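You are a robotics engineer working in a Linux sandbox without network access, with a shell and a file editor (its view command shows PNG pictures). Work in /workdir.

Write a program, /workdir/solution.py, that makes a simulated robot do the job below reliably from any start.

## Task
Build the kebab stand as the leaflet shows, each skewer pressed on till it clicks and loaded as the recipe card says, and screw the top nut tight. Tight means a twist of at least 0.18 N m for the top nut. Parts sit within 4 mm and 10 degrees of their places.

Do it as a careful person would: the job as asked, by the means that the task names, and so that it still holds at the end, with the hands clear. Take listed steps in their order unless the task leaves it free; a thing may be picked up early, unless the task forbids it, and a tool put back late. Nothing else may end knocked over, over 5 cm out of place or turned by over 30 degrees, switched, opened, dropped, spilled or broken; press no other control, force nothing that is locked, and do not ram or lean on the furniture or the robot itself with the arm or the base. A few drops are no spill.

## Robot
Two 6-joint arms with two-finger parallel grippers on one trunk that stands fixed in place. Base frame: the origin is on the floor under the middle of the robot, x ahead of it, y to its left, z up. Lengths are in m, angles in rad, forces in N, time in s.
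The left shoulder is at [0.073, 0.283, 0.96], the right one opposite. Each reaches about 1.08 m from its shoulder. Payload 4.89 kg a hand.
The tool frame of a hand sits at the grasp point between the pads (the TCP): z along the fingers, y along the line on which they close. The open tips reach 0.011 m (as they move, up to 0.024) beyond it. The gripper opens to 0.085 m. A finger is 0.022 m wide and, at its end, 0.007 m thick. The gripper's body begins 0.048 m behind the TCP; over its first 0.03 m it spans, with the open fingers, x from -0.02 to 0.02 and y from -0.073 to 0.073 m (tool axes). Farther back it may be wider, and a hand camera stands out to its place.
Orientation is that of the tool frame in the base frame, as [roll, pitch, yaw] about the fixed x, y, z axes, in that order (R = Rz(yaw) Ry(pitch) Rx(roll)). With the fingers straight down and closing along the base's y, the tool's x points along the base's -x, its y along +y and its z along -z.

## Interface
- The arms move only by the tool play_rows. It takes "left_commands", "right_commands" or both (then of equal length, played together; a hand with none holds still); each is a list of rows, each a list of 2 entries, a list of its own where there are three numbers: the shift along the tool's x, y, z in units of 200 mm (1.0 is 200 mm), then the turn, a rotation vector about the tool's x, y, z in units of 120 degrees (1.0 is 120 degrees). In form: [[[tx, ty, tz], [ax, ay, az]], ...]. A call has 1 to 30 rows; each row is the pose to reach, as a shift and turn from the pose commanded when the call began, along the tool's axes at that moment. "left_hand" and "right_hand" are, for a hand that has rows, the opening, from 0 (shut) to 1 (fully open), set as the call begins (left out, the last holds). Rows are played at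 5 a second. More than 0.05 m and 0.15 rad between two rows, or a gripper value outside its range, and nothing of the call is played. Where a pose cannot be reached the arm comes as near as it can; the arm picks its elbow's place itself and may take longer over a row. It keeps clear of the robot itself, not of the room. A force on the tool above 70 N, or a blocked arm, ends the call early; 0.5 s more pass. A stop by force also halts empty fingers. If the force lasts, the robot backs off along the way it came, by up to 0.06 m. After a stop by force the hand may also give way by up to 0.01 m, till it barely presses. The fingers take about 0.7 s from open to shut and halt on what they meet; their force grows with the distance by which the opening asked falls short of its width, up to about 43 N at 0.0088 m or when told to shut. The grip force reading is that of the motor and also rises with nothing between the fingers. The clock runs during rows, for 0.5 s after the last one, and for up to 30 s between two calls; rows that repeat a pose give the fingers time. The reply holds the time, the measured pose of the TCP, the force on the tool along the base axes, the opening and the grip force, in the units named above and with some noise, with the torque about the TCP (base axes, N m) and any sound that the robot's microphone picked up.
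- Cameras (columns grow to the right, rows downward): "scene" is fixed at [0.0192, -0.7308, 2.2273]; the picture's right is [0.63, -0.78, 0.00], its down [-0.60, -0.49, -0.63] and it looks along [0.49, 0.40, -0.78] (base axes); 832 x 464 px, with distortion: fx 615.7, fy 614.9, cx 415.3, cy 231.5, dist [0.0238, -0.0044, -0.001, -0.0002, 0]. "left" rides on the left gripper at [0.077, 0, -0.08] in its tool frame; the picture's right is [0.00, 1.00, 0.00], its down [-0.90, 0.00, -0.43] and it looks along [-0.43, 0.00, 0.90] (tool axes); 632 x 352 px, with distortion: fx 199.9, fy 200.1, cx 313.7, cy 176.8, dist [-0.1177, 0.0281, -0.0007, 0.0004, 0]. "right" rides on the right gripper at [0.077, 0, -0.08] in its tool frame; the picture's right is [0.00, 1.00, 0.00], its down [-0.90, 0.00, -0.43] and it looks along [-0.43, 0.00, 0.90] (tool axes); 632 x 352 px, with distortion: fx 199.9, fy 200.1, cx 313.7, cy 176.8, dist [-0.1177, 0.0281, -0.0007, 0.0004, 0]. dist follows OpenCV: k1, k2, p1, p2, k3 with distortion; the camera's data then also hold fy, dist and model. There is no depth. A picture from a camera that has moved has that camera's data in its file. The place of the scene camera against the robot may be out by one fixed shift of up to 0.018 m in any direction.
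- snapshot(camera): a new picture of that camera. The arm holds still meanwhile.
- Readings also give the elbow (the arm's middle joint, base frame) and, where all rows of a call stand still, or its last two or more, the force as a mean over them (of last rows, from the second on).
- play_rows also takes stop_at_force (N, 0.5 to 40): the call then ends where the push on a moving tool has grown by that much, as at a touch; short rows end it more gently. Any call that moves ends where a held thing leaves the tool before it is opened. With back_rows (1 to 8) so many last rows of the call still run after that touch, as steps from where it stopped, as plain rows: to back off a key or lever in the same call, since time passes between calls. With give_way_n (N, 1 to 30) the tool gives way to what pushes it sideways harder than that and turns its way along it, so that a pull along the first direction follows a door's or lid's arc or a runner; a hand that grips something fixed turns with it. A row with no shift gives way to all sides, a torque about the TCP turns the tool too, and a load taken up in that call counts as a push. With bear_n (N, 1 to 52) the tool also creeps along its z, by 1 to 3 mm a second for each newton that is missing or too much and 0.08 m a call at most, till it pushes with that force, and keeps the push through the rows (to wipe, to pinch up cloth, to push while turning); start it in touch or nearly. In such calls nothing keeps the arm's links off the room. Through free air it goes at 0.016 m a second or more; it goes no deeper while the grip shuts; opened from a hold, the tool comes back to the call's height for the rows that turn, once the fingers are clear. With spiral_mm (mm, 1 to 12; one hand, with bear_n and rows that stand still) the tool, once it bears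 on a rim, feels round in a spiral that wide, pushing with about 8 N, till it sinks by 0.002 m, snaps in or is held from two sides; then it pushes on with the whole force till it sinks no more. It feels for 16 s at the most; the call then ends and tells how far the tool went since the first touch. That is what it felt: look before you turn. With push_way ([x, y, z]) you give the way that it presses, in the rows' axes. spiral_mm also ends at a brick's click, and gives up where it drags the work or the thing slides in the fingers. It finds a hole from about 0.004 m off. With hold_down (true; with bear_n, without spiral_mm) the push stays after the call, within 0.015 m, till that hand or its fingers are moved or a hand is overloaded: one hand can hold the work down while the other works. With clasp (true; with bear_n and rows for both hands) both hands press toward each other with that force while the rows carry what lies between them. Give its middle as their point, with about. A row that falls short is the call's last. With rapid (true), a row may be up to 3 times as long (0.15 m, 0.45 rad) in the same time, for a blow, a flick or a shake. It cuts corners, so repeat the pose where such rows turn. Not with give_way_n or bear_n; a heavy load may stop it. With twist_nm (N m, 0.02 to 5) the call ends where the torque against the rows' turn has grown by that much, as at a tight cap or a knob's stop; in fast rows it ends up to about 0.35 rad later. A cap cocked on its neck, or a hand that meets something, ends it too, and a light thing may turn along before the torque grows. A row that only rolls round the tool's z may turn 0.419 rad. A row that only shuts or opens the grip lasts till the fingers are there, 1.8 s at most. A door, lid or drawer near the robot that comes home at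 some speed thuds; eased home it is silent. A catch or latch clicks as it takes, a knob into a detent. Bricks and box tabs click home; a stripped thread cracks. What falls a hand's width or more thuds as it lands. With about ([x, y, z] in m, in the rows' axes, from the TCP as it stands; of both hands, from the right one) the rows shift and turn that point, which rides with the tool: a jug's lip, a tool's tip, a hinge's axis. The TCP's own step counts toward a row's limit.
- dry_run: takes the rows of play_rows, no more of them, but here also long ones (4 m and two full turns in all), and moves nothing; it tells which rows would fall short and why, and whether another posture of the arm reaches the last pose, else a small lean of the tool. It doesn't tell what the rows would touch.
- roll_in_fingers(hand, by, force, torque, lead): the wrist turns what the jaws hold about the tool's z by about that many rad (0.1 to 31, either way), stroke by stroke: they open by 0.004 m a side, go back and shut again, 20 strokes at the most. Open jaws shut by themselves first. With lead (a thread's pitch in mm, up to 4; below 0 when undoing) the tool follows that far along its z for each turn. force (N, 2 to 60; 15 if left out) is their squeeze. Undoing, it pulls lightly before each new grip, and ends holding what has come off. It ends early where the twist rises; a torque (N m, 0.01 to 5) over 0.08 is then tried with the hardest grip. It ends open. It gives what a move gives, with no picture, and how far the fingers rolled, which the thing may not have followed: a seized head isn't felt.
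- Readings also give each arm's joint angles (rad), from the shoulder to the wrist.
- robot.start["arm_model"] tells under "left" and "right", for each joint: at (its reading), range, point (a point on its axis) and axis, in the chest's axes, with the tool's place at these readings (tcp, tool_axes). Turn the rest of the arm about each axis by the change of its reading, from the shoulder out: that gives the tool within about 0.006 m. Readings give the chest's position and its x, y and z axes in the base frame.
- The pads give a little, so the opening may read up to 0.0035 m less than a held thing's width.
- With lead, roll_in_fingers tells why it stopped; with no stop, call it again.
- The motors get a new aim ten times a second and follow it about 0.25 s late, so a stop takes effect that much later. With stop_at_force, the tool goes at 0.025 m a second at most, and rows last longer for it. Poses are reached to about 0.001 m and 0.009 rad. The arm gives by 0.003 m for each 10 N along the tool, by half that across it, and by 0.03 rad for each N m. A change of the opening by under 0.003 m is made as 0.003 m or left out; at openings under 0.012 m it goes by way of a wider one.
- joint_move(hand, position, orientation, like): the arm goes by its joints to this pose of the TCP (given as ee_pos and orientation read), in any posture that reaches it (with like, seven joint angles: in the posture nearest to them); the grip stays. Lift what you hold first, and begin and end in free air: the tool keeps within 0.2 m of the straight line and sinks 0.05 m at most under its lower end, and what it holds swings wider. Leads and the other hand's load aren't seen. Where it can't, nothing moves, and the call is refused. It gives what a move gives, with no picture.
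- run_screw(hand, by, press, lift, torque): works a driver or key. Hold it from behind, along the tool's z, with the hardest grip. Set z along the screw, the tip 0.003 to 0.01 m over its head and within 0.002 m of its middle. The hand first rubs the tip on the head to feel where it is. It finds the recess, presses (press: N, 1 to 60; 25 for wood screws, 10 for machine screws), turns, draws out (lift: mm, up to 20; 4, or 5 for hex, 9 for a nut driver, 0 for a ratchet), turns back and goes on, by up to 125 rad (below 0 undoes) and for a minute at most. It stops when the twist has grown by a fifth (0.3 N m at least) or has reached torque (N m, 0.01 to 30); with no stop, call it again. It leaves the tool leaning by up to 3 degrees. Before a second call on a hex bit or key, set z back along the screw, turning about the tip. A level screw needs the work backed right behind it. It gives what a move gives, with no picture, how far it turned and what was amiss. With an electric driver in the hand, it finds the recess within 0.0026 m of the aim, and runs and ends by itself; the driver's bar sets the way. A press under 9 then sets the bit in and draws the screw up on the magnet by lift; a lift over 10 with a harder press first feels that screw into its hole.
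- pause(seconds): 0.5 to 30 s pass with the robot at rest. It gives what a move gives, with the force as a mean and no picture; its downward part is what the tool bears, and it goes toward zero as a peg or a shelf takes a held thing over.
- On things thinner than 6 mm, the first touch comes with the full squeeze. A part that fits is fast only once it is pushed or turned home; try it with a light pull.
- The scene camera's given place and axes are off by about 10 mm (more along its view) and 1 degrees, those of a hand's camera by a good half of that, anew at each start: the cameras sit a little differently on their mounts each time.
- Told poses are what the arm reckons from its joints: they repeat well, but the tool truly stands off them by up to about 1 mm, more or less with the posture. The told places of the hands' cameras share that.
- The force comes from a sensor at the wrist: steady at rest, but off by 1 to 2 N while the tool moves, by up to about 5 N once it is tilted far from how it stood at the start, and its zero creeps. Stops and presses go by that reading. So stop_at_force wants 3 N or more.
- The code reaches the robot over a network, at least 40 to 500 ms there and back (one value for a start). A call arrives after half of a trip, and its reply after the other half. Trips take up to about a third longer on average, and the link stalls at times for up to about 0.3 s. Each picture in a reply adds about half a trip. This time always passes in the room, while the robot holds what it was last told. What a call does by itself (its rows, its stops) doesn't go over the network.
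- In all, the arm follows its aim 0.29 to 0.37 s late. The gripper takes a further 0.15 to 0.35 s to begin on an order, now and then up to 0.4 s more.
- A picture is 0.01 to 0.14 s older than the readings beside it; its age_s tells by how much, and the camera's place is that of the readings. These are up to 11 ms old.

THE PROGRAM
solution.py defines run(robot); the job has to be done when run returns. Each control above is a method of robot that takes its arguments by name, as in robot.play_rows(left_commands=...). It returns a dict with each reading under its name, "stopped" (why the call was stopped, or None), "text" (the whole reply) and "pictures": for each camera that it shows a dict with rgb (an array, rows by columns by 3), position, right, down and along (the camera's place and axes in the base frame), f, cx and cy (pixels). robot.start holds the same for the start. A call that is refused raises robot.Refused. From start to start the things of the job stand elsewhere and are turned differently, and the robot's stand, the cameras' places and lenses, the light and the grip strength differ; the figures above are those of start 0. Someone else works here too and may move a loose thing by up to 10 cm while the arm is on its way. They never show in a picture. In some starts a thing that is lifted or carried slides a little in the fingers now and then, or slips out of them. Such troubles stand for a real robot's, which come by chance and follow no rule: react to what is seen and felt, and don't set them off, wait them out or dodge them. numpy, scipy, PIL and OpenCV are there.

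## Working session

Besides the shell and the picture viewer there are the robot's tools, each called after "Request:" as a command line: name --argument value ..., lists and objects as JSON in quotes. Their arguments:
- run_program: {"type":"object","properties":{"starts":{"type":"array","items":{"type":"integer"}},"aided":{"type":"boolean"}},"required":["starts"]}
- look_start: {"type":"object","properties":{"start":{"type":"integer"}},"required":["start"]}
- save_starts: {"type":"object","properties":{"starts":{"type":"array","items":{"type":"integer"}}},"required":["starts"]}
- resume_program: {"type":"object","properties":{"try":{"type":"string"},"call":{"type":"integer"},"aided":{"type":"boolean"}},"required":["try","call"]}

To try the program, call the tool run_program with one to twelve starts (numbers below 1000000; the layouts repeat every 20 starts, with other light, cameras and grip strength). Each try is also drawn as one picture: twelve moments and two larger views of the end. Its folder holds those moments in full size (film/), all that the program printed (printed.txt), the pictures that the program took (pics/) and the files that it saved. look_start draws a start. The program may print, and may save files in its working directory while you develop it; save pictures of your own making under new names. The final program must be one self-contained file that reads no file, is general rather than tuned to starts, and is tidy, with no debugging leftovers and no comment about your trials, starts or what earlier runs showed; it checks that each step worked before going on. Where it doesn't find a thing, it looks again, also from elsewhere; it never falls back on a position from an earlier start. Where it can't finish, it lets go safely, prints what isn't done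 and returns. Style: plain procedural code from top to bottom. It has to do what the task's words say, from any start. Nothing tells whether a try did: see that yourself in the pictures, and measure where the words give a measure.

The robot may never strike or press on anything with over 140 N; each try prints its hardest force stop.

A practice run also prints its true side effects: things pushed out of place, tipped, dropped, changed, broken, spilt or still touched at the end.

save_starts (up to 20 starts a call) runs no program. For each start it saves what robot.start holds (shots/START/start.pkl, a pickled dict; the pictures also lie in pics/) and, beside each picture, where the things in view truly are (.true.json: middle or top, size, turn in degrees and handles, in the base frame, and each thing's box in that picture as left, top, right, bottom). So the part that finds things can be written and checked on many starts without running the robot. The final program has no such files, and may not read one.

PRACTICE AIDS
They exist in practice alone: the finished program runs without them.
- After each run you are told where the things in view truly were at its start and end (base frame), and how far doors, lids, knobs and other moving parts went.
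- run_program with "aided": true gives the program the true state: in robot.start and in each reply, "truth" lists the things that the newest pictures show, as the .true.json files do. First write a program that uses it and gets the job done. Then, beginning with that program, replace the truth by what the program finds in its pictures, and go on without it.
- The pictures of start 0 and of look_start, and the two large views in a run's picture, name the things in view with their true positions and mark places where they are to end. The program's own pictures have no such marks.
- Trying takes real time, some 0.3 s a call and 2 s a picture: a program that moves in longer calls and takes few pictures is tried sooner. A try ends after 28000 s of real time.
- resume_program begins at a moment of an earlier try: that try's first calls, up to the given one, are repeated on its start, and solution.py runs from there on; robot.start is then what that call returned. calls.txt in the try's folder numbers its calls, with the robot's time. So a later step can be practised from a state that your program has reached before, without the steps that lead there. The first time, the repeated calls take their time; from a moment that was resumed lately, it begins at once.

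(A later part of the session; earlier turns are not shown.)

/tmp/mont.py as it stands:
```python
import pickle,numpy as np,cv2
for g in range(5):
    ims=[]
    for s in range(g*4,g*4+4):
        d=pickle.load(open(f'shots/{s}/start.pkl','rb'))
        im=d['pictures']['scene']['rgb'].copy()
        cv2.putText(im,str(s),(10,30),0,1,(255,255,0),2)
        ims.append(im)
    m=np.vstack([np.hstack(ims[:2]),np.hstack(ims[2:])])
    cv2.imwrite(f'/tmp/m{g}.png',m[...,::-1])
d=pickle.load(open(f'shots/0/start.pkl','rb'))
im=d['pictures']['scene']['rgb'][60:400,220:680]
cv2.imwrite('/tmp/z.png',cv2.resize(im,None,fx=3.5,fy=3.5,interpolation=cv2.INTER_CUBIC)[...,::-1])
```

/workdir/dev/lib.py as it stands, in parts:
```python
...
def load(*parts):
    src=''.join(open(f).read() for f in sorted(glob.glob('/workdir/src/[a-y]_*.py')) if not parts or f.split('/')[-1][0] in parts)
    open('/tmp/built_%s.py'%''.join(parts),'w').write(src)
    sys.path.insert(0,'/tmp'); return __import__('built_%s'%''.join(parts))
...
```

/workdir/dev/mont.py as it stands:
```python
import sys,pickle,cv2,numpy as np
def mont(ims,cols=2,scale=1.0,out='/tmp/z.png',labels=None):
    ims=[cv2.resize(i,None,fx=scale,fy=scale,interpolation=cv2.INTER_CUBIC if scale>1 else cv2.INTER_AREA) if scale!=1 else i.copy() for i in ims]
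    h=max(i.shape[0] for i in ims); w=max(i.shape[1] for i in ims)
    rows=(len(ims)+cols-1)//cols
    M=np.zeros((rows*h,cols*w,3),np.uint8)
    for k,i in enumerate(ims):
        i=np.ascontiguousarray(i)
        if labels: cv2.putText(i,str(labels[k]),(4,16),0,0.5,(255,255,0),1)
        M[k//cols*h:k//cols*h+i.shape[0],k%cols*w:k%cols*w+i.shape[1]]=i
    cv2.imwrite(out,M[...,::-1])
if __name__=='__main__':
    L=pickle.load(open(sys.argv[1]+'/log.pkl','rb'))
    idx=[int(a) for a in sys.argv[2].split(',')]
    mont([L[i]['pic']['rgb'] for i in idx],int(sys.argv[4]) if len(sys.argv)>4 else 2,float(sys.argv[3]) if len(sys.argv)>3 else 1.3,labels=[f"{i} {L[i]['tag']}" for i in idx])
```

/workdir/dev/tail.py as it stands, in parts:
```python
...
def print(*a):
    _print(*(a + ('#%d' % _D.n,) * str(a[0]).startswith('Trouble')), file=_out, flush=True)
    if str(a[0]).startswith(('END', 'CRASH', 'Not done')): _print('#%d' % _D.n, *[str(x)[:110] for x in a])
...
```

Request:
run_program --starts '[0,2,3,5,6,8,9,15,11,12,13,14]' --aided true

```text
start 0: the program ran to its end; ended at 1880 s after 780 calls; force stops 0; side effects: none; picture: runs/026_start0/film.png
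truly, at the start (base frame, m): kebab stand middle [0.847, -0.027, 0.826], turned -91.0 degrees; corn wheel middle [0.694, 0.452, 0.753], turned 173.0 degrees; onion round middle [0.675, 0.08, 0.748], turned -133.0 degrees; courgette round middle [0.725, 0.339, 0.755], turned 138.0 degrees; tomato chunk middle [0.993, 0.124, 0.759], turned -79.0 degrees; courgette round middle [1.038, -0.06, 0.749], turned -23.0 degrees; tomato chunk middle [0.8, 0.451, 0.751], turned 34.0 degrees; corn wheel middle [0.724, 0.234, 0.76], turned 81.0 degrees; onion round middle [0.903, 0.184, 0.756], turned 77.0 degrees; onion round middle [0.847, 0.339, 0.756], turned 48.0 degrees; courgette round middle [0.984, 0.366, 0.757], turned 34.0 degrees; tomato chunk middle [1.013, 0.242, 0.759], turned 85.0 degrees; corn wheel middle [0.803, 0.182, 0.761], turned 148.0 degrees; three-armed holder middle [0.914, -0.288, 0.749], turned 106.0 degrees; butter cup middle [0.943, -0.452, 0.751], turned 15.0 degrees; upright skewer middle [0.723, -0.228, 0.811], turned -90.0 degrees
truly, at the end (base frame, m): kebab stand middle [0.847, -0.027, 0.826], turned -91.0 degrees; corn wheel middle [0.823, 0.048, 0.781], turned 177.0 degrees; onion round middle [0.82, -0.043, 0.844], turned -133.0 degrees; courgette round middle [0.823, 0.048, 0.821], turned 55.0 degrees; tomato chunk middle [0.823, 0.048, 0.841], turned -101.0 degrees; courgette round middle [0.821, -0.042, 0.778], turned -19.0 degrees; tomato chunk middle [0.821, -0.043, 0.798], turned 37.0 degrees; corn wheel middle [0.9, 0.002, 0.839], turned 81.0 degrees; onion round middle [0.9, 0.001, 0.777], turned 70.0 degrees; onion round middle [0.822, 0.048, 0.803], turned 44.0 degrees; courgette round middle [0.901, 0.001, 0.795], turned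 32.0 degrees; tomato chunk middle [0.899, 0.0, 0.815], turned 95.0 degrees; corn wheel middle [0.821, -0.042, 0.822], turned 148.0 degrees; three-armed holder middle [0.841, -0.009, 0.869], turned 149.0 degrees; butter cup middle [0.848, 0.002, 0.889], turned 32.0 degrees; upright skewer middle [0.82, -0.042, 0.816], turned -91.0 degrees
#779 END real 2642 ALL IN PLACE

start 2: the program ran to its end; ended at 1279 s after 585 calls; force stops 0; side effects: none; picture: runs/026_start2/film.png
truly, at the start (base frame, m): kebab stand middle [0.84, -0.1, 0.826], turned -90.0 degrees; corn wheel middle [0.693, 0.105, 0.759], turned -54.0 degrees; onion round middle [0.875, 0.066, 0.756], turned 4.0 degrees; courgette round middle [0.696, 0.203, 0.754], turned 94.0 degrees; tomato chunk middle [0.995, -0.168, 0.751], turned -85.0 degrees; courgette round middle [1.009, 0.269, 0.757], turned -76.0 degrees; tomato chunk middle [0.99, -0.107, 0.751], turned 170.0 degrees; corn wheel middle [0.703, -0.008, 0.753], turned 171.0 degrees; onion round middle [0.779, 0.145, 0.756], turned -167.0 degrees; onion round middle [0.996, 0.174, 0.756], turned 142.0 degrees; courgette round middle [0.86, 0.408, 0.749], turned 163.0 degrees; tomato chunk middle [0.897, 0.283, 0.759], turned -13.0 degrees; corn wheel middle [0.728, 0.327, 0.761], turned 60.0 degrees; three-armed holder middle [0.914, -0.38, 0.749], turned 66.0 degrees; butter cup middle [0.824, -0.583, 0.751], turned 87.0 degrees; upright skewer middle [0.698, -0.289, 0.811], turned -80.0 degrees
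truly, at the end (base frame, m): kebab stand middle [0.841, -0.099, 0.826], turned -89.0 degrees; corn wheel middle [0.893, -0.069, 0.839], turned -2.0 degrees; onion round middle [0.813, -0.024, 0.803], turned 4.0 degrees; courgette round middle [0.892, -0.069, 0.795], turned 102.0 degrees; tomato chunk middle [0.891, -0.069, 0.815], turned -101.0 degrees; courgette round middle [0.814, -0.025, 0.821], turned -104.0 degrees; tomato chunk middle [0.813, -0.024, 0.841], turned 32.0 degrees; corn wheel middle [0.816, -0.115, 0.822], turned 173.0 degrees; onion round middle [0.892, -0.068, 0.777], turned -167.0 degrees; onion round middle [0.815, -0.115, 0.844], turned 143.0 degrees; courgette round middle [0.816, -0.115, 0.778], turned 168.0 degrees; tomato chunk middle [0.815, -0.115, 0.798], turned -11.0 degrees; corn wheel middle [0.814, -0.024, 0.781], turned 63.0 degrees; three-armed holder middle [0.834, -0.058, 0.869], turned 31.0 degrees; butter cup middle [0.84, -0.07, 0.889], turned 88.0 degrees; upright skewer middle [0.815, -0.115, 0.816], turned -79.0 degrees
#584 END real 2015 ALL IN PLACE

start 3: the program ran to its end; ended at 1207 s after 470 calls; force stops 0; side effects: none; picture: runs/026_start3/film.png
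truly, at the start (base frame, m): kebab stand middle [0.726, -0.205, 0.826], turned -90.0 degrees; corn wheel middle [0.616, 0.304, 0.753], turned -110.0 degrees; onion round middle [0.573, -0.259, 0.748], turned -6.0 degrees; courgette round middle [0.586, 0.02, 0.756], turned 78.0 degrees; tomato chunk middle [0.868, -0.096, 0.751], turned 24.0 degrees; courgette round middle [0.986, 0.267, 0.749], turned 162.0 degrees; tomato chunk middle [0.638, 0.2, 0.759], turned 31.0 degrees; corn wheel middle [0.755, 0.205, 0.761], turned -25.0 degrees; onion round middle [0.773, 0.088, 0.756], turned -83.0 degrees; onion round middle [0.842, -0.008, 0.756], turned -4.0 degrees; courgette round middle [0.879, 0.196, 0.757], turned -164.0 degrees; tomato chunk middle [0.838, 0.306, 0.751], turned -161.0 degrees; corn wheel middle [0.597, 0.125, 0.761], turned 49.0 degrees; three-armed holder middle [0.754, -0.413, 0.749], turned 84.0 degrees; butter cup middle [0.87, -0.627, 0.751], turned -136.0 degrees; upright skewer middle [0.651, -0.41, 0.811], turned -88.0 degrees
truly, at the end (base frame, m): kebab stand middle [0.726, -0.205, 0.826], turned -90.0 degrees; corn wheel middle [0.616, 0.304, 0.753], turned -110.0 degrees; onion round middle [0.573, -0.259, 0.748], turned -6.0 degrees; courgette round middle [0.586, 0.02, 0.756], turned 78.0 degrees; tomato chunk middle [0.868, -0.096, 0.751], turned 24.0 degrees; courgette round middle [0.986, 0.267, 0.749], turned 162.0 degrees; tomato chunk middle [0.638, 0.2, 0.759], turned 31.0 degrees; corn wheel middle [0.755, 0.205, 0.761], turned -25.0 degrees; onion round middle [0.773, 0.088, 0.756], turned -83.0 degrees; onion round middle [0.842, -0.008, 0.756], turned -4.0 degrees; courgette round middle [0.879, 0.196, 0.757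], turned -164.0 degrees; tomato chunk middle [0.838, 0.306, 0.751], turned -161.0 degrees; corn wheel middle [0.597, 0.125, 0.761], turned 49.0 degrees; three-armed holder middle [0.754, -0.413, 0.749], turned 84.0 degrees; upright skewer middle [0.653, -0.342, 0.754], turned 36.0 degrees; upright skewer middle [0.778, -0.175, 0.816], turned -97.0 degrees
#466 Not done: the fingers have not got the skewer. 2 of the 18 things are on the stand, and the nut is not tight.
#469 END real 1191 MISSING hol0.869 cup0.889 cor0.781 oni0.802 cou0.821 tom0.841 oni0.776 cou0.794 tom0.815 cor0.839 cou0.777 tom

start 5: the program ran to its end; ended at 1475 s after 641 calls; force stops 0; side effects: none; picture: runs/026_start5/film.png
truly, at the start (base frame, m): kebab stand middle [0.84, -0.05, 0.826], turned -90.0 degrees; corn wheel middle [0.851, 0.111, 0.757], turned -7.0 degrees; onion round middle [0.982, -0.03, 0.748], turned -92.0 degrees; courgette round middle [1.03, 0.152, 0.749], turned 87.0 degrees; tomato chunk middle [0.935, 0.153, 0.759], turned 71.0 degrees; courgette round middle [0.694, 0.354, 0.757], turned 56.0 degrees; tomato chunk middle [0.795, 0.391, 0.759], turned 76.0 degrees; corn wheel middle [0.685, 0.263, 0.76], turned 87.0 degrees; onion round middle [0.681, 0.06, 0.748], turned 88.0 degrees; onion round middle [0.874, 0.36, 0.756], turned -43.0 degrees; courgette round middle [0.871, 0.225, 0.757], turned 123.0 degrees; tomato chunk middle [0.703, 0.139, 0.759], turned -36.0 degrees; corn wheel middle [0.991, 0.472, 0.753], turned 92.0 degrees; three-armed holder middle [0.851, -0.275, 0.749], turned 104.0 degrees; butter cup middle [0.809, -0.444, 0.751], turned -95.0 degrees; upright skewer middle [0.715, -0.234, 0.811], turned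 -91.0 degrees
truly, at the end (base frame, m): kebab stand middle [0.839, -0.048, 0.826], turned -90.0 degrees; corn wheel middle [0.813, -0.065, 0.822], turned -6.0 degrees; onion round middle [0.813, -0.065, 0.844], turned 27.0 degrees; courgette round middle [0.813, 0.025, 0.821], turned 50.0 degrees; tomato chunk middle [0.814, 0.025, 0.841], turned 69.0 degrees; courgette round middle [0.814, -0.064, 0.778], turned 55.0 degrees; tomato chunk middle [0.813, -0.065, 0.798], turned 74.0 degrees; corn wheel middle [0.892, -0.019, 0.839], turned 90.0 degrees; onion round middle [0.89, -0.018, 0.777], turned 87.0 degrees; onion round middle [0.812, 0.025, 0.803], turned -47.0 degrees; courgette round middle [0.89, -0.019, 0.795], turned 122.0 degrees; tomato chunk middle [0.891, -0.019, 0.815], turned -37.0 degrees; corn wheel middle [0.813, 0.025, 0.781], turned 30.0 degrees; three-armed holder middle [0.833, -0.03, 0.869], turned 150.0 degrees; butter cup middle [0.838, -0.019, 0.889], turned -95.0 degrees; upright skewer middle [0.813, -0.064, 0.816], turned -92.0 degrees
#640 END real 2217 ALL IN PLACE

start 6: the program ran to its end; ended at 1356 s after 607 calls; force stops 0; side effects: none; picture: runs/026_start6/film.png
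truly, at the start (base frame, m): kebab stand middle [0.74, -0.1, 0.826], turned -90.0 degrees; corn wheel middle [0.725, 0.102, 0.761], turned 170.0 degrees; onion round middle [0.902, -0.156, 0.748], turned 106.0 degrees; courgette round middle [0.792, 0.085, 0.757], turned 107.0 degrees; tomato chunk middle [0.594, -0.024, 0.751], turned -88.0 degrees; courgette round middle [0.92, -0.015, 0.749], turned -60.0 degrees; tomato chunk middle [0.879, 0.355, 0.751], turned -52.0 degrees; corn wheel middle [0.627, 0.093, 0.758], turned 38.0 degrees; onion round middle [0.893, 0.242, 0.756], turned 91.0 degrees; onion round middle [0.742, 0.22, 0.756], turned -3.0 degrees; courgette round middle [0.914, 0.156, 0.757], turned -39.0 degrees; tomato chunk middle [0.73, 0.43, 0.751], turned 142.0 degrees; corn wheel middle [0.557, 0.367, 0.753], turned 87.0 degrees; three-armed holder middle [0.695, -0.502, 0.749], turned 93.0 degrees; butter cup middle [0.858, -0.31, 0.751], turned -71.0 degrees; upright skewer middle [0.652, -0.271, 0.811], turned -100.0 degrees
truly, at the end (base frame, m): kebab stand middle [0.74, -0.1, 0.826], turned -90.0 degrees; corn wheel middle [0.715, -0.116, 0.822], turned 172.0 degrees; onion round middle [0.714, -0.117, 0.844], turned 104.0 degrees; courgette round middle [0.792, -0.072, 0.795], turned 108.0 degrees; tomato chunk middle [0.792, -0.071, 0.815], turned -86.0 degrees; courgette round middle [0.714, -0.025, 0.821], turned -75.0 degrees; tomato chunk middle [0.713, -0.025, 0.841], turned -57.0 degrees; corn wheel middle [0.792, -0.071, 0.839], turned 35.0 degrees; onion round middle [0.793, -0.071, 0.777], turned 92.0 degrees; onion round middle [0.715, -0.025, 0.803], turned 0.0 degrees; courgette round middle [0.714, -0.117,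 0.778], turned -37.0 degrees; tomato chunk middle [0.715, -0.116, 0.798], turned 142.0 degrees; corn wheel middle [0.713, -0.025, 0.781], turned 91.0 degrees; three-armed holder middle [0.734, -0.082, 0.869], turned 150.0 degrees; butter cup middle [0.74, -0.071, 0.889], turned -72.0 degrees; upright skewer middle [0.714, -0.116, 0.816], turned -100.0 degrees
#606 END real 2086 ALL IN PLACE

start 8: the program ran to its end; ended at 1274 s after 551 calls; force stops 0; side effects: none; picture: runs/026_start8/film.png
truly, at the start (base frame, m): kebab stand middle [0.698, -0.158, 0.826], turned -4.0 degrees; corn wheel middle [0.879, -0.096, 0.753], turned 124.0 degrees; onion round middle [0.703, 0.08, 0.756], turned -43.0 degrees; courgette round middle [0.811, -0.018, 0.749], turned -179.0 degrees; tomato chunk middle [0.912, -0.179, 0.751], turned -164.0 degrees; courgette round middle [0.593, 0.342, 0.749], turned -109.0 degrees; tomato chunk middle [0.824, 0.341, 0.751], turned 158.0 degrees; corn wheel middle [0.88, 0.205, 0.761], turned 143.0 degrees; onion round middle [0.777, 0.092, 0.756], turned 99.0 degrees; onion round middle [0.772, 0.184, 0.756], turned -156.0 degrees; courgette round middle [0.95, 0.343, 0.749], turned -109.0 degrees; tomato chunk middle [0.847, 0.07, 0.759], turned -72.0 degrees; corn wheel middle [0.742, -0.013, 0.753], turned 108.0 degrees; three-armed holder middle [0.828, -0.344, 0.749], turned -43.0 degrees; butter cup middle [0.622, -0.539, 0.751], turned -62.0 degrees; upright skewer middle [0.653, -0.32, 0.811], turned -110.0 degrees
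truly, at the end (base frame, m): kebab stand middle [0.697, -0.159, 0.826], turned -2.0 degrees; corn wheel middle [0.879, -0.096, 0.753], turned 124.0 degrees; onion round middle [0.67, -0.105, 0.777], turned -41.0 degrees; courgette round middle [0.621, -0.181, 0.778], turned 172.0 degrees; tomato chunk middle [0.71, -0.185, 0.798], turned -164.0 degrees; courgette round middle [0.67, -0.105, 0.795], turned -107.0 degrees; tomato chunk middle [0.824, 0.341, 0.751], turned 158.0 degrees; corn wheel middle [0.88, 0.205, 0.761], turned 143.0 degrees; onion round middle [0.777, 0.092, 0.756], turned 99.0 degrees; onion round middle [0.621, -0.181, 0.796], turned -158.0 degrees; courgette round middle [0.71, -0.185, 0.778], turned -109.0 degrees; tomato chunk middle [0.847, 0.07, 0.759], turned -72.0 degrees; corn wheel middle [0.742, -0.013, 0.753], turned 108.0 degrees; three-armed holder middle [0.828, -0.344, 0.749], turned -43.0 degrees; butter cup middle [0.622, -0.539, 0.751], turned -62.0 degrees; upright skewer middle [0.711, -0.185, 0.816], turned -110.0 degrees
#548 Not done: no courgette is to be seen. 9 of the 18 things are on the stand, and the nut is not tight.
#550 END real 1382 MISSING hol0.869 cup0.889 cou0.814 tom0.834 tom0.815 cou0.836 cou0.819 oni0.837

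start 9: the program ran to its end; ended at 1359 s after 611 calls; force stops 0; side effects: none; picture: runs/026_start9/film.png
truly, at the start (base frame, m): kebab stand middle [0.74, -0.15, 0.826], turned -90.0 degrees; corn wheel middle [0.595, -0.183, 0.753], turned 10.0 degrees; onion round middle [0.888, -0.102, 0.748], turned -93.0 degrees; courgette round middle [0.874, 0.075, 0.757], turned 136.0 degrees; tomato chunk middle [0.823, 0.351, 0.751], turned 126.0 degrees; courgette round middle [0.788, 0.193, 0.757], turned 83.0 degrees; tomato chunk middle [0.609, -0.024, 0.751], turned -65.0 degrees; corn wheel middle [0.579, 0.219, 0.758], turned -6.0 degrees; onion round middle [0.696, 0.363, 0.748], turned -169.0 degrees; onion round middle [0.916, 0.34, 0.748], turned 104.0 degrees; courgette round middle [0.621, 0.108, 0.757], turned -98.0 degrees; tomato chunk middle [0.888, -0.019, 0.751], turned -45.0 degrees; corn wheel middle [0.585, 0.297, 0.759], turned 104.0 degrees; three-armed holder middle [0.59, -0.571, 0.749], turned 158.0 degrees; butter cup middle [0.738, -0.433, 0.751], turned -161.0 degrees; upright skewer middle [0.605, -0.345, 0.811], turned -96.0 degrees
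truly, at the end (base frame, m): kebab stand middle [0.739, -0.149, 0.826], turned -90.0 degrees; corn wheel middle [0.713, -0.075, 0.781], turned 9.0 degrees; onion round middle [0.792, -0.12, 0.777], turned -92.0 degrees; courgette round middle [0.713, -0.074, 0.821], turned 134.0 degrees; tomato chunk middle [0.714, -0.166, 0.798], turned 126.0 degrees; courgette round middle [0.791, -0.121, 0.795], turned 80.0 degrees; tomato chunk middle [0.791, -0.121, 0.815], turned -63.0 degrees; corn wheel middle [0.791, -0.12, 0.839], turned -7.0 degrees; onion round middle [0.713, -0.075, 0.803], turned -169.0 degrees; onion round middle [0.714, -0.166, 0.844], turned 104.0 degrees; courgette round middle [0.713, -0.165, 0.778], turned -99.0 degrees; tomato chunk middle [0.714, -0.074, 0.841], turned -76.0 degrees; corn wheel middle [0.713, -0.165, 0.822], turned 51.0 degrees; three-armed holder middle [0.732, -0.131, 0.869], turned 150.0 degrees; butter cup middle [0.739, -0.12, 0.889], turned -161.0 degrees; upright skewer middle [0.713, -0.165, 0.816], turned -96.0 degrees
#610 END real 2141 ALL IN PLACE

start 15: the program ran to its end; ended at 1691 s after 677 calls; force stops 0; side effects: none; picture: runs/026_start15/film.png
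truly, at the start (base frame, m): kebab stand middle [0.891, -0.166, 0.826], turned 171.0 degrees; corn wheel middle [0.705, 0.331, 0.753], turned 130.0 degrees; onion round middle [0.81, -0.009, 0.748], turned -54.0 degrees; courgette round middle [0.949, 0.06, 0.757], turned -48.0 degrees; tomato chunk middle [0.878, 0.349, 0.751], turned 91.0 degrees; courgette round middle [0.89, -0.013, 0.749], turned 97.0 degrees; tomato chunk middle [0.685, 0.251, 0.757], turned 15.0 degrees; corn wheel middle [0.705, -0.078, 0.753], turned -41.0 degrees; onion round middle [0.715, 0.016, 0.753], turned -50.0 degrees; onion round middle [0.793, 0.34, 0.748], turned 76.0 degrees; courgette round middle [1.041, 0.265, 0.749], turned -96.0 degrees; tomato chunk middle [1.055, 0.342, 0.751], turned 151.0 degrees; corn wheel middle [0.868, 0.279, 0.761], turned 85.0 degrees; three-armed holder middle [0.864, -0.397, 0.749], turned 116.0 degrees; butter cup middle [0.836, -0.52, 0.751], turned 46.0 degrees; upright skewer middle [0.714, -0.308, 0.811], turned -95.0 degrees
truly, at the end (base frame, m): kebab stand middle [0.891, -0.167, 0.826], turned 171.0 degrees; corn wheel middle [0.88, -0.138, 0.822], turned 132.0 degrees; onion round middle [0.911, -0.224, 0.777], turned -51.0 degrees; courgette round middle [0.911, -0.223, 0.795], turned -3.0 degrees; tomato chunk middle [0.881, -0.138, 0.798], turned 83.0 degrees; courgette round middle [0.88, -0.138, 0.778], turned 98.0 degrees; tomato chunk middle [0.912, -0.223, 0.815], turned 8.0 degrees; onion round middle [0.88, -0.139, 0.844], turned -56.0 degrees; onion round middle [0.969, -0.154, 0.803], turned 80.0 degrees; courgette round middle [0.969, -0.153, 0.821], turned -98.0 degrees; tomato chunk middle [0.968, -0.154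, 0.841], turned 129.0 degrees; corn wheel middle [0.911, -0.223, 0.839], turned 134.0 degrees; three-armed holder middle [0.91, -0.163, 0.869], turned 50.0 degrees; butter cup middle [0.921, -0.172, 0.889], turned 44.0 degrees; upright skewer middle [0.88, -0.138, 0.816], turned -95.0 degrees; upright skewer middle [0.912, -0.223, 0.816], turned -95.0 degrees
#676 END real 2436 ALL IN PLACE

start 11: the program ran to its end; ended at 1970 s after 894 calls; force stops 0; side effects: none; picture: runs/026_start11/film.png
truly, at the start (base frame, m): kebab stand middle [0.846, -0.158, 0.826], turned 108.0 degrees; corn wheel middle [0.687, 0.044, 0.761], turned -94.0 degrees; onion round middle [0.857, 0.352, 0.748], turned 170.0 degrees; courgette round middle [1.024, 0.156, 0.749], turned 98.0 degrees; tomato chunk middle [0.987, 0.055, 0.751], turned 167.0 degrees; courgette round middle [0.827, 0.256, 0.757], turned 97.0 degrees; tomato chunk middle [0.633, 0.231, 0.757], turned 170.0 degrees; corn wheel middle [0.655, 0.126, 0.761], turned 149.0 degrees; onion round middle [0.77, 0.129, 0.756], turned 92.0 degrees; onion round middle [0.778, 0.344, 0.748], turned 77.0 degrees; courgette round middle [0.658, -0.052, 0.749], turned 29.0 degrees; tomato chunk middle [0.927, 0.269, 0.759], turned 80.0 degrees; corn wheel middle [0.673, 0.307, 0.758], turned -101.0 degrees; three-armed holder middle [0.821, -0.422, 0.749], turned -161.0 degrees; butter cup middle [0.7, -0.547, 0.751], turned -81.0 degrees; upright skewer middle [0.68, -0.305, 0.811], turned -94.0 degrees
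truly, at the end (base frame, m): kebab stand middle [0.847, -0.158, 0.826], turned 108.0 degrees; corn wheel middle [0.893, -0.222, 0.781], turned -99.0 degrees; onion round middle [0.805, -0.202, 0.777], turned 135.0 degrees; courgette round middle [0.894, -0.221, 0.821], turned 98.0 degrees; courgette round middle [0.805, -0.202, 0.795], turned 91.0 degrees; tomato chunk middle [0.806, -0.203, 0.815], turned 173.0 degrees; corn wheel middle [0.866, -0.135, 0.822], turned 153.0 degrees; onion round middle [0.865, -0.135, 0.844], turned 88.0 degrees; onion round middle [0.894, -0.22, 0.803], turned 81.0 degrees; courgette round middle [0.866, -0.136, 0.778], turned 28.0 degrees; tomato chunk middle [0.866, -0.137, 0.798], turned 77.0 degrees; corn wheel middle [0.806, -0.201, 0.839], turned -100.0 degrees; three-armed holder middle [0.843, -0.19, 0.869], turned 107.0 degrees; butter cup middle [0.855, -0.186, 0.889], turned -81.0 degrees; upright skewer middle [0.867, -0.136, 0.816], turned -95.0 degrees; upright skewer middle [0.806, -0.202, 0.816], turned -90.0 degrees
#893 END real 2723 ALL IN PLACE

start 12: the program ran to its end; ended at 2063 s after 938 calls; force stops 0; side effects: none; picture: runs/026_start12/film.png
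truly, at the start (base frame, m): kebab stand middle [0.84, -0.056, 0.826], turned -90.0 degrees; corn wheel middle [0.695, 0.131, 0.761], turned -44.0 degrees; onion round middle [0.817, 0.441, 0.748], turned 16.0 degrees; courgette round middle [0.663, -0.104, 0.749], turned 138.0 degrees; tomato chunk middle [0.925, 0.143, 0.759], turned 75.0 degrees; courgette round middle [0.64, 0.236, 0.757], turned 99.0 degrees; tomato chunk middle [0.982, -0.002, 0.751], turned -90.0 degrees; corn wheel middle [0.714, 0.342, 0.761], turned 91.0 degrees; onion round middle [0.735, 0.225, 0.756], turned -125.0 degrees; onion round middle [0.644, 0.375, 0.756], turned -125.0 degrees; courgette round middle [0.752, 0.461, 0.749], turned -90.0 degrees; tomato chunk middle [0.915, 0.229, 0.759], turned 38.0 degrees; corn wheel middle [0.682, 0.045, 0.753], turned -44.0 degrees; three-armed holder middle [0.709, -0.493, 0.749], turned 126.0 degrees; butter cup middle [0.837, -0.42, 0.751], turned 55.0 degrees; upright skewer middle [0.645, -0.203, 0.811], turned -90.0 degrees
truly, at the end (base frame, m): kebab stand middle [0.838, -0.058, 0.826], turned -92.0 degrees; corn wheel middle [0.89, -0.032, 0.839], turned -47.0 degrees; onion round middle [0.811, -0.073, 0.844], turned 14.0 degrees; courgette round middle [0.811, -0.072, 0.778], turned 141.0 degrees; tomato chunk middle [0.816, 0.017, 0.841], turned 71.0 degrees; courgette round middle [0.816, 0.018, 0.821], turned 96.0 degrees; tomato chunk middle [0.891, -0.03, 0.815], turned -89.0 degrees; corn wheel middle [0.815, 0.018, 0.781], turned 86.0 degrees; onion round middle [0.89, -0.032, 0.777], turned -129.0 degrees; onion round middle [0.815, 0.018, 0.803], turned -128.0 degrees; courgette round middle [0.891, -0.03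, 0.795], turned -96.0 degrees; tomato chunk middle [0.812, -0.073, 0.798], turned 35.0 degrees; corn wheel middle [0.812, -0.073, 0.822], turned -46.0 degrees; three-armed holder middle [0.832, -0.04, 0.869], turned 148.0 degrees; butter cup middle [0.839, -0.029, 0.889], turned 42.0 degrees; upright skewer middle [0.811, -0.073, 0.816], turned -93.0 degrees
#937 END real 2791 ALL IN PLACE

start 13: the program ran to its end; ended at 2008 s after 858 calls; force stops 0; side effects: kebab tomato1 broken; picture: runs/026_start13/film.png
truly, at the start (base frame, m): kebab stand middle [0.872, -0.156, 0.826], turned 177.0 degrees; corn wheel middle [0.698, 0.113, 0.761], turned -18.0 degrees; onion round middle [0.683, -0.045, 0.748], turned 6.0 degrees; courgette round middle [0.691, -0.197, 0.749], turned -139.0 degrees; tomato chunk middle [0.995, 0.006, 0.756], turned 5.0 degrees; courgette round middle [0.972, 0.251, 0.757], turned -171.0 degrees; tomato chunk middle [0.704, 0.33, 0.751], turned 29.0 degrees; corn wheel middle [0.899, 0.354, 0.753], turned 112.0 degrees; onion round middle [0.798, 0.141, 0.756], turned 4.0 degrees; onion round middle [0.818, 0.235, 0.756], turned 65.0 degrees; courgette round middle [0.904, 0.243, 0.757], turned -120.0 degrees; tomato chunk middle [0.804, 0.054, 0.759], turned 42.0 degrees; corn wheel middle [0.697, 0.227, 0.761], turned 177.0 degrees; three-armed holder middle [0.982, -0.363, 0.749], turned 93.0 degrees; butter cup middle [0.847, -0.466, 0.751], turned 11.0 degrees; upright skewer middle [0.756, -0.384, 0.811], turned -91.0 degrees
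truly, at the end (base frame, m): kebab stand middle [0.87, -0.155, 0.826], turned 176.0 degrees; corn wheel middle [0.946, -0.135, 0.781], turned -18.0 degrees; onion round middle [0.895, -0.21, 0.777], turned 3.0 degrees; courgette round middle [0.856, -0.128, 0.778], turned -141.0 degrees; tomato chunk middle [0.945, -0.135, 0.841], turned 10.0 degrees; courgette round middle [0.946, -0.135, 0.821], turned -170.0 degrees; tomato chunk middle [0.896, -0.209, 0.815], turned 70.0 degrees; corn wheel middle [0.895, -0.209, 0.839], turned 112.0 degrees; onion round middle [0.946, -0.136, 0.803], turned 5.0 degrees; onion round middle [0.856, -0.128, 0.844], turned 63.0 degrees; courgette round middle [0.897, -0.209, 0.795], turned -123.0 degrees; tomato chunk middle [0.856, -0.129, 0.798], turned 42.0 degrees; corn wheel middle [0.856, -0.128, 0.822], turned 170.0 degrees; three-armed holder middle [0.888, -0.15, 0.869], turned 56.0 degrees; butter cup middle [0.899, -0.157, 0.889], turned 41.0 degrees; upright skewer middle [0.856, -0.128, 0.816], turned -91.0 degrees
#857 END real 2812 ALL IN PLACE

start 14: the program ran to its end; ended at 1478 s after 639 calls; force stops 0; side effects: none; picture: runs/026_start14/film.png
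truly, at the start (base frame, m): kebab stand middle [0.74, 0.0, 0.826], turned -90.0 degrees; corn wheel middle [0.768, 0.538, 0.753], turned -94.0 degrees; onion round middle [0.603, 0.224, 0.756], turned -103.0 degrees; courgette round middle [0.684, 0.19, 0.757], turned -135.0 degrees; tomato chunk middle [0.652, 0.306, 0.759], turned -138.0 degrees; courgette round middle [0.91, 0.226, 0.754], turned -146.0 degrees; tomato chunk middle [0.602, 0.095, 0.751], turned -50.0 degrees; corn wheel middle [0.604, -0.041, 0.753], turned -94.0 degrees; onion round middle [0.896, 0.083, 0.748], turned 116.0 degrees; onion round middle [0.82, 0.43, 0.756], turned 94.0 degrees; courgette round middle [0.822, 0.354, 0.757], turned -154.0 degrees; tomato chunk middle [0.917, 0.454, 0.751], turned -81.0 degrees; corn wheel middle [0.585, 0.424, 0.76], turned -21.0 degrees; three-armed holder middle [0.755, -0.202, 0.749], turned -178.0 degrees; butter cup middle [0.867, -0.205, 0.751], turned -91.0 degrees; upright skewer middle [0.613, -0.194, 0.811], turned -89.0 degrees
truly, at the end (base frame, m): kebab stand middle [0.738, 0.001, 0.826], turned -92.0 degrees; corn wheel middle [0.714, 0.077, 0.781], turned -90.0 degrees; onion round middle [0.713, 0.076, 0.803], turned -111.0 degrees; courgette round middle [0.792, 0.029, 0.795], turned -134.0 degrees; tomato chunk middle [0.71, -0.015, 0.798], turned -145.0 degrees; courgette round middle [0.714, 0.076, 0.821], turned -149.0 degrees; tomato chunk middle [0.79, 0.029, 0.815], turned -53.0 degrees; corn wheel middle [0.712, -0.015, 0.822], turned -98.0 degrees; onion round middle [0.711, -0.015, 0.844], turned 116.0 degrees; onion round middle [0.791, 0.029, 0.777], turned 92.0 degrees; courgette round middle [0.711, -0.015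, 0.778], turned -155.0 degrees; tomato chunk middle [0.715, 0.076, 0.841], turned -85.0 degrees; corn wheel middle [0.791, 0.028, 0.839], turned -54.0 degrees; three-armed holder middle [0.732, 0.019, 0.869], turned 148.0 degrees; butter cup middle [0.739, 0.03, 0.889], turned -94.0 degrees; upright skewer middle [0.712, -0.014, 0.816], turned -91.0 degrees
#638 END real 2199 ALL IN PLACE
```

```bash
cd /workdir; for s in 0 2 3 5 6 8 9 15 11 12 13 14; do echo "== $s"; grep -h "^Trouble\|^ODD" runs/026_start$s/log.txt | cut -c1-130 | head -12; done; python3 - <<'EOF'
import pickle,glob
for s in (0,2,3,5,6,8,9,15,11,12,13,14):
    d=pickle.load(open(sorted(glob.glob('/workdir/runs/026_start%d/s*.pk'%s))[-1],'rb')); print(s,[[k[:3] for k in c] for c in d['recipe']])
EOF
```

```text
== 0
Trouble: the onion slipped out of the left hand. #185
Trouble: the holder does not go all the way down. #507
Trouble: the cup slipped out of the right hand. #591
== 2
== 3
Trouble: the fingers have not got the skewer. #111
ODD #116 skewer [0.653, -0.342, 0.754] tilt 102 yaw 36.0 [0.728, 0.781] 
Trouble: the fingers have not got the skewer. #162
Trouble: the fingers have not got the skewer. #211
Trouble: the fingers have not got the skewer. #263
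Trouble: the fingers have not got the skewer. #314
Trouble: the fingers have not got the skewer. #364
Trouble: the fingers have not got the skewer. #415
Trouble: the fingers have not got the skewer. #466
== 5
Trouble: the onion is no longer where it was. #426
== 6
Trouble: the tomato slipped out of the left hand. #292
== 8
Trouble: no courgette is to be seen. #264
Trouble: no courgette is to be seen. #306
Trouble: no courgette is to be seen. #345
Trouble: no courgette is to be seen. #386
Trouble: no courgette is to be seen. #427
Trouble: no courgette is to be seen. #466
Trouble: no courgette is to be seen. #507
Trouble: no courgette is to be seen. #548
== 9
Trouble: the corn is no longer where it was. #306
== 15
Trouble: the fingers have not got the onion. #223
ODD #228 tomato [0.685, 0.251, 0.757] tilt 27 yaw 15.0 [0.737, 0.778] 
== 11
Trouble: the onion slipped out of the right hand. #165
Trouble: the courgette slipped out of the right hand. #240
Trouble: the holder slipped out of the right hand. #622
Trouble: the holder does not go all the way down. #685
== 12
Trouble: the skewer has slid down in the fingers. #78
Trouble: the skewer has slid down in the fingers. #163
Trouble: the holder is no longer where it was. #511
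Trouble: the holder does not go all the way down. #573
Trouble: the cup does not go all the way down. #661
Trouble: the cup does not go all the way down. #745
== 13
Trouble: the skewer has slid down in the fingers. #89
Trouble: the cup does not go all the way down. #556
Trouble: the cup does not go all the way down. #621
Trouble: the cup slipped out of the right hand. #681
== 14
Trouble: the fingers have not got the tomato. #240
0 [['cor', 'oni', 'cou', 'tom'], ['oni', 'cou', 'tom', 'cor'], ['cou', 'tom', 'cor', 'oni']]
2 [['cor', 'oni', 'cou', 'tom'], ['oni', 'cou', 'tom', 'cor'], ['cou', 'tom', 'cor', 'oni']]
3 [['cor', 'oni', 'cou', 'tom'], ['oni', 'cou', 'tom', 'cor'], ['cou', 'tom', 'cor', 'oni']]
5 [['cor', 'oni', 'cou', 'tom'], ['oni', 'cou', 'tom', 'cor'], ['cou', 'tom', 'cor', 'oni']]
6 [['cor', 'oni', 'cou', 'tom'], ['oni', 'cou', 'tom', 'cor'], ['cou', 'tom', 'cor', 'oni']]
8 [['cou', 'oni', 'cou', 'tom'], ['oni', 'cou', 'tom', 'cou'], ['cou', 'tom', 'cou', 'oni']]
9 [['cor', 'oni', 'cou', 'tom'], ['oni', 'cou', 'tom', 'cor'], ['cou', 'tom', 'cor', 'oni']]
15 [['cor', 'oni', 'cou', 'tom'], ['oni', 'cou', 'tom', 'cor'], ['cou', 'tom', 'cor', 'oni']]
11 [['cor', 'oni', 'cou', 'tom'], ['oni', 'cou', 'tom', 'cor'], ['cou', 'tom', 'cor', 'oni']]
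12 [['cor', 'oni', 'cou', 'tom'], ['oni', 'cou', 'tom', 'cor'], ['cou', 'tom', 'cor', 'oni']]
13 [['cor', 'oni', 'cou', 'tom'], ['oni', 'cou', 'tom', 'cor'], ['cou', 'tom', 'cor', 'oni']]
14 [['cor', 'oni', 'cou', 'tom'], ['oni', 'cou', 'tom', 'cor'], ['cou', 'tom', 'cor', 'oni']]
```

```bash
cd /workdir/dev; python3 - <<'EOF'
import pickle,glob
from mont import mont
ims=[];lab=[]
for s in (8,9):
    for f in sorted(glob.glob('/workdir/runs/026_start%d/v*.pk'%s)):
        d=pickle.load(open(f,'rb'))
        if d['ctx']=='learn_recipe': ims.append(d['pic']['rgb'][0:200,150:480]); lab.append('%d %d'%(s,d['n'])); break
mont(ims,2,2.4,labels=lab)
for run in sorted(glob.glob('/workdir/runs/020_start*')):
    fs=sorted(glob.glob(run+'/s*.pk'))
    if fs: d=pickle.load(open(fs[-1],'rb')); print(run[-7:],[[k[:3] for k in c] for c in d['recipe']])
EOF
```

```text
_start0 [['cor', 'oni', 'cou', 'tom'], ['oni', 'cou', 'tom', 'cor'], ['cou', 'tom', 'cor', 'oni']]
_start1 [['cor', 'oni', 'cou', 'tom'], ['oni', 'cou', 'tom', 'cor'], ['cou', 'tom', 'cor', 'oni']]
start10 [['cor', 'oni', 'cou', 'tom'], ['oni', 'cou', 'tom', 'cor'], ['cou', 'tom', 'cor', 'oni']]
start15 [['cor', 'oni', 'cou', 'tom'], ['oni', 'cou', 'tom', 'cor'], ['cou', 'tom', 'cor', 'oni']]
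_start2 [['cor', 'oni', 'cou', 'tom'], ['oni', 'cou', 'tom', 'cor'], ['cou', 'tom', 'cor', 'oni']]
_start3 [['cor', 'oni', 'cou', 'tom'], ['oni', 'cou', 'tom', 'cor'], ['cou', 'tom', 'cor', 'oni']]
_start4 [['cor', 'oni', 'cou', 'tom'], ['oni', 'cou', 'tom', 'cor'], ['cou', 'tom', 'cor', 'oni']]
_start5 [['cor', 'oni', 'cou', 'tom'], ['oni', 'cou', 'tom', 'cor'], ['cou', 'tom', 'cor', 'oni']]
_start6 [['cor', 'oni', 'cou', 'tom'], ['oni', 'cou', 'tom', 'cor'], ['cou', 'tom', 'cor', 'oni']]
_start7 [['cor', 'oni', 'cou', 'tom'], ['oni', 'cou', 'tom', 'cor'], ['cou', 'tom', 'cor', 'oni']]
_start8 [['cou', 'oni', 'cou', 'tom'], ['oni', 'cou', 'tom', 'cou'], ['cou', 'tom', 'cou', 'oni']]
_start9 [['cor', 'oni', 'cou', 'tom'], ['oni', 'cou', 'tom', 'cor'], ['cou', 'tom', 'cor', 'oni']]
```

View /tmp/z.png

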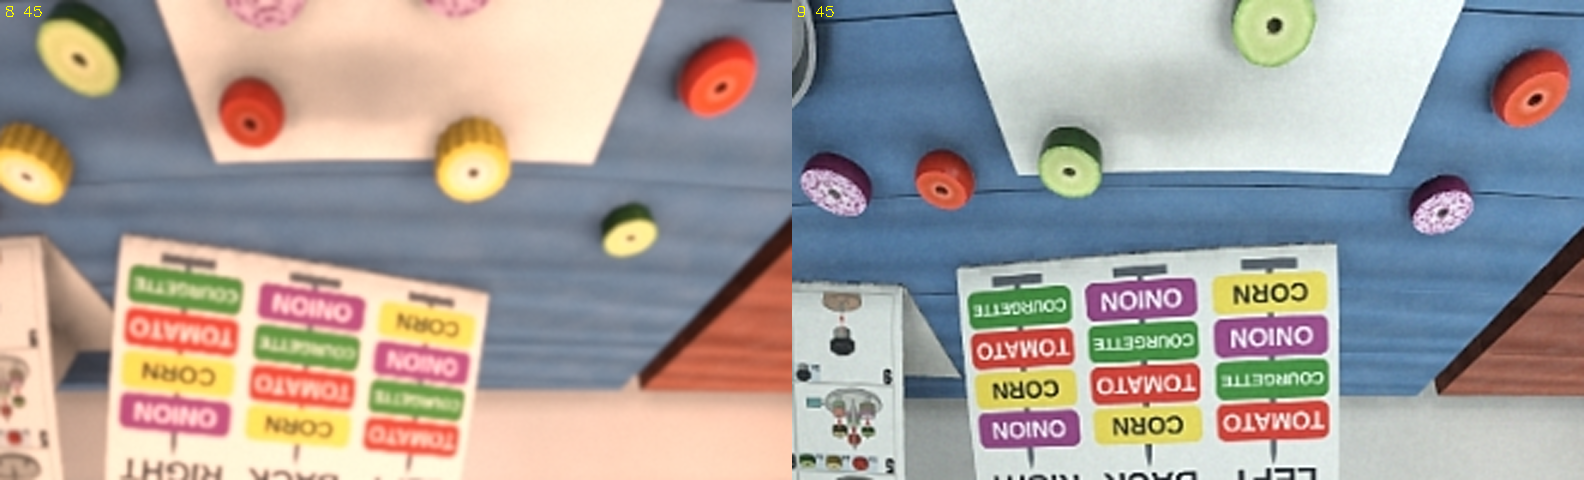

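```bash
cd /workdir; cat > dev/ctx.sh <<'EOF'
#!/bin/bash
# ctx.sh run pattern before after
grep -m${5:-1} -B${3:-10} -A${4:-0} "$2" /workdir/runs/$1/log.txt | sed 's/STOP  the force on the tool changed.*/STOP/; s/ Tz [-0-9.]*//' | cut -c1-${W:-135}; echo
EOF
chmod +x dev/ctx.sh; dev/ctx.sh 026_start3 "^Trouble" 9 1; dev/ctx.sh 026_start0 "^Trouble: the holder does" 13; dev/ctx.sh 026_start11 "^Trouble: the holder does" 8;  dev/ctx.sh 026_start12 "^Trouble: the holder does" 8; dev/ctx.sh 026_start12 "^Trouble: the cup does" 8 0 2; dev/ctx.sh 026_start13 "^Trouble: the cup does" 8 0 2
```

```text
  #99 t245 r bear=25 push= [ 0.7807 -0.1776  0.906 ] F [-1.6, -0.6, 24.4] w 0.0 26.2  snap
  #102 t249 r hand=0.471 [ 0.7811 -0.1775  0.9284] F [0.5, -0.5, -0.1] w 0.0401 0.0  
#102 real 306 FIT_SKEWER (2,)
#102 real 306 TAKE skewer [ 0.65  -0.409  0.745] right tilt 0 yaw 70 -> 70 stand rel 0.750 cost 0.2
  #105 t257 r hand=0.224 [ 0.6496 -0.4087  0.9124] F [0.6, 0.0, 0.1] w 0.0187 0.0  
  #106 measure skewer q0.42 moved [5.5 8.3 0. ] 0.0 err [  2.9 -59.   57. ] tilt 102
  #108 t263 r stop=4 [ 0.6563 -0.4014  0.8563] F [0.3, 0.5, 0.2] w 0.0187 0.0  
  #110 t266 r hand=0.0 [ 0.6559 -0.4006  0.8576] F [-0.3, -0.2, 0.3] w 0.0 26.8  
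  #111 t267 r  [ 0.6559 -0.4006  0.8576] F [0.1, -0.5, 0.2] w 0.0 26.9  
Trouble: the fingers have not got the skewer. #111
#111 real 321 BACK_OFF 

#483 real 1264 FIT_ON_POST ('holder',)
#483 real 1264 TAKE holder [ 0.928 -0.285  0.74 ] right tilt 5 yaw 20 -> 63 stand rel 0.860 cost 2.0
  #487 t1113 r hand=0.447 [ 0.9267 -0.2864  0.826 ] F [0.3, -0.3, -0.2] w 0.0384 0.1  
  #488 measure holder q1.00 moved [-0.7  1.1  0. ] 0.0 err [0.8 0.1 0. ] yaw -0.3 tilt 0
  #490 t1119 r stop=4 [ 0.926  -0.2844  0.771 ] F [0.3, -0.4, 0.1] w 0.0384 0.0  
  #491 t1121 r hand=0.0 [ 0.9259 -0.2844  0.7705] F [0.4, -0.3, 0.3] w 0.0241 42.2  
  #492 t1122 r  [ 0.926  -0.2844  0.7705] F [0.5, -0.3, 0.2] w 0.0241 42.9  
  #493 measure holder q0.97 moved [0.4 0.7 0. ] -0.1 err [1.2 0.8 0. ] yaw -0.4 tilt 0
  #497 held holder in bring_over_rod: err [0.4 0.9 0.2] yaw 0.4 tilt 0
  #497 measure stand q1.00 moved [0.3 0.2 0. ] -0.0 err [ 0.5 -0.2 -0. ] yaw 0.1 tilt 0
  #499 t1137 r stop=4 [0.8476 0.0012 0.9402] F [-0.1, -0.4, -1.1] w 0.0241 42.5 STOP
  #504 t1146 r stop=4 [ 0.8524 -0.      0.9425] F [0.3, -0.3, 0.9] w 0.0241 42.7 STOP
  #507 t1153 r stop=4 [0.8476 0.0014 0.9319] F [-0.4, 0.7, -1.6] w 0.0241 42.7 STOP
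Trouble: the holder does not go all the way down. #507

  #672 t1420 r stop=4 [ 0.812  -0.4106  0.7697] F [1.5, 0.9, 0.9] w 0.0377 0.0  
  #673 t1422 r hand=0.0 [ 0.8121 -0.4107  0.7699] F [1.8, 1.0, 0.7] w 0.0239 42.4  
  #674 t1423 r  [ 0.8121 -0.4107  0.7699] F [1.4, 0.5, 1.4] w 0.0239 42.3  
  #675 measure holder q1.00 moved [ 0.2 -0.   0. ] -0.3 err [ 0.7 -0.8  0. ] yaw -0.5 tilt 0
  #679 held holder in bring_over_rod: err [ 0.2 -1.4  0.1] yaw -0.2 tilt 0
  #679 measure stand q0.99 moved [ 0.1 -0.1  0. ] 0.0 err [-0.2 -0.3  0. ] yaw 0.2 tilt 0
  #684 t1442 r stop=4 [ 0.8547 -0.1861  0.9285] F [0.8, 0.5, 0.1] w 0.0239 42.8  
  #685 t1444 r stop=4 [ 0.8547 -0.1862  0.9204] F [1.0, 0.6, -1.1] w 0.0239 42.2 STOP
Trouble: the holder does not go all the way down. #685

  #560 t1191 r stop=4 [ 0.7546 -0.4291  0.7702] F [-0.6, 0.4, 0.4] w 0.0376 0.0  
  #561 t1193 r hand=0.0 [ 0.7547 -0.4291  0.7704] F [0.1, 0.2, 0.0] w 0.0239 33.5  
  #562 t1194 r  [ 0.7547 -0.4292  0.7704] F [-1.0, 0.7, 2.1] w 0.0239 32.6  
  #563 measure holder q0.98 moved [-0.5  0.8  0. ] -0.1 err [-0.  -0.3  0. ] yaw 0.3 tilt 0
  #567 held holder in bring_over_rod: err [ 0.2 -0.  -0.1] yaw -0.1 tilt 0
  #567 measure stand q1.00 moved [-0.3 -1.4  0. ] 0.1 err [-0.5 -1.3  0. ] yaw 0.5 tilt 0
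  #572 t1212 r stop=4 [ 0.8401 -0.0278  0.929 ] F [-0.1, 0.3, -0.5] w 0.0239 32.6  
  #573 t1215 r stop=4 [ 0.84   -0.0278  0.9036] F [-0.3, 0.7, -0.9] w 0.0239 33.0 STOP
Trouble: the holder does not go all the way down. #573

  #649 t1386 r stop=4 [ 0.838  -0.4208  0.7653] F [-0.9, 0.8, -0.1] w 0.068 0.1  
  #650 t1387 r hand=0.565 [ 0.838  -0.4208  0.7654] F [-1.0, 0.7, 0.0] w 0.0536 19.3  
  #651 t1388 r  [ 0.838  -0.4208  0.7654] F [-0.7, 0.5, -0.1] w 0.0536 19.3  
  #652 measure cup q0.88 moved [0.7 0.7 0. ] 0.0 err [0.5 0.1 0. ] tilt 0
  #656 held cup in bring_over_rod: err [1.3 0.6 0.3] tilt 0
  #656 measure stand q1.00 moved [-0.1  0.2  0. ] -0.0 err [-0.5 -1.4  0. ] yaw 0.5 tilt 0
  #660 t1404 r stop=4 [ 0.8394 -0.0283  0.923 ] F [-0.5, 0.8, -0.6] w 0.0536 18.9  
  #661 t1406 r stop=4 [ 0.8392 -0.0278  0.9175] F [-0.8, 0.7, -0.4] w 0.0532 19.0 STOP
Trouble: the cup does not go all the way down. #661
--
  #722 held cup in bring_over_rod: err [ 0.7  1.2 -0. ] tilt 0
  #722 measure stand q1.00 moved [ 0.1 -1.6  0. ] -0.2 err [-0.6 -1.6  0. ] yaw 0.6 tilt 0
  #726 t1550 r stop=4 [ 0.8393 -0.0293  0.935 ] F [-1.2, 1.0, -1.1] w 0.0528 18.8 STOP
  #731 t1557 r stop=4 [ 0.845  -0.0298  0.938 ] F [-0.9, 0.7, 0.0] w 0.0528 18.4 STOP
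  #736 t1565 r stop=4 [ 0.84   -0.0288  0.9349] F [-0.7, 0.7, -1.4] w 0.0528 19.1 STOP
  #741 t1573 r stop=4 [ 0.8407 -0.0287  0.9359] F [-1.5, 1.3, 0.4] w 0.0528 18.7 STOP
  #744 t1579 r stop=4 [ 0.8383 -0.0293  0.9247] F [0.6, 2.2, 0.5] w 0.0524 18.4  
  #745 t1581 r stop=4 [ 0.8385 -0.0291  0.9191] F [0.7, 1.3, -0.6] w 0.0521 17.0 STOP
Trouble: the cup does not go all the way down. #745

  #546 t1207 r stop=4 [ 0.8476 -0.4663  0.7654] F [-0.4, 1.6, 0.3] w 0.068 0.1  
  #547 t1209 r hand=0.565 [ 0.8477 -0.4663  0.7657] F [-0.5, 1.7, 0.5] w 0.0528 19.7  
  #548 t1210 r  [ 0.8477 -0.4663  0.7657] F [-0.2, 1.7, 0.5] w 0.0528 19.5  
  #549 measure cup q0.91 moved [0.3 0.1 0. ] 0.0 err [0.9 0.3 0. ] tilt 0
  #553 held cup in bring_over_rod: err [0.7 0.5 0.7] tilt 0
  #553 measure stand q1.00 moved [-0.4  0.2  0. ] -0.0 err [-0.6  1.  -0. ] yaw -0.0 tilt 0
  #555 t1225 r stop=4 [ 0.9008 -0.157   0.9228] F [-0.4, 0.5, 0.0] w 0.0528 19.1  
  #556 t1226 r stop=4 [ 0.9009 -0.1576  0.9173] F [-0.8, 1.0, -0.6] w 0.0528 19.4 STOP
Trouble: the cup does not go all the way down. #556
--
  #609 t1358 r stop=4 [ 0.8476 -0.4656  0.7653] F [-0.5, 0.8, -0.5] w 0.0684 0.1  
  #610 t1359 r hand=0.565 [ 0.8476 -0.4656  0.7655] F [-0.6, 0.6, -0.4] w 0.0524 19.7  
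  #611 t1361 r  [ 0.8476 -0.4656  0.7655] F [-0.7, 0.8, -0.3] w 0.0524 19.5  
  #612 measure cup q0.93 moved [0.8 0.4 0. ] 0.0 err [0.6 0.7 0. ] tilt 0
  #616 held cup in bring_over_rod: err [1.  0.5 0.6] tilt 0
  #616 measure stand q1.00 moved [ 0.1 -0.5  0. ] -0.2 err [-0.8  0.8  0. ] yaw -0.1 tilt 0
  #620 t1378 r stop=4 [ 0.8997 -0.1565  0.9238] F [0.1, 1.3, -0.5] w 0.0524 18.9  
  #621 t1380 r stop=4 [ 0.9    -0.157   0.9199] F [-1.0, 0.6, -1.0] w 0.0524 18.6 STOP
Trouble: the cup does not go all the way down. #621
```

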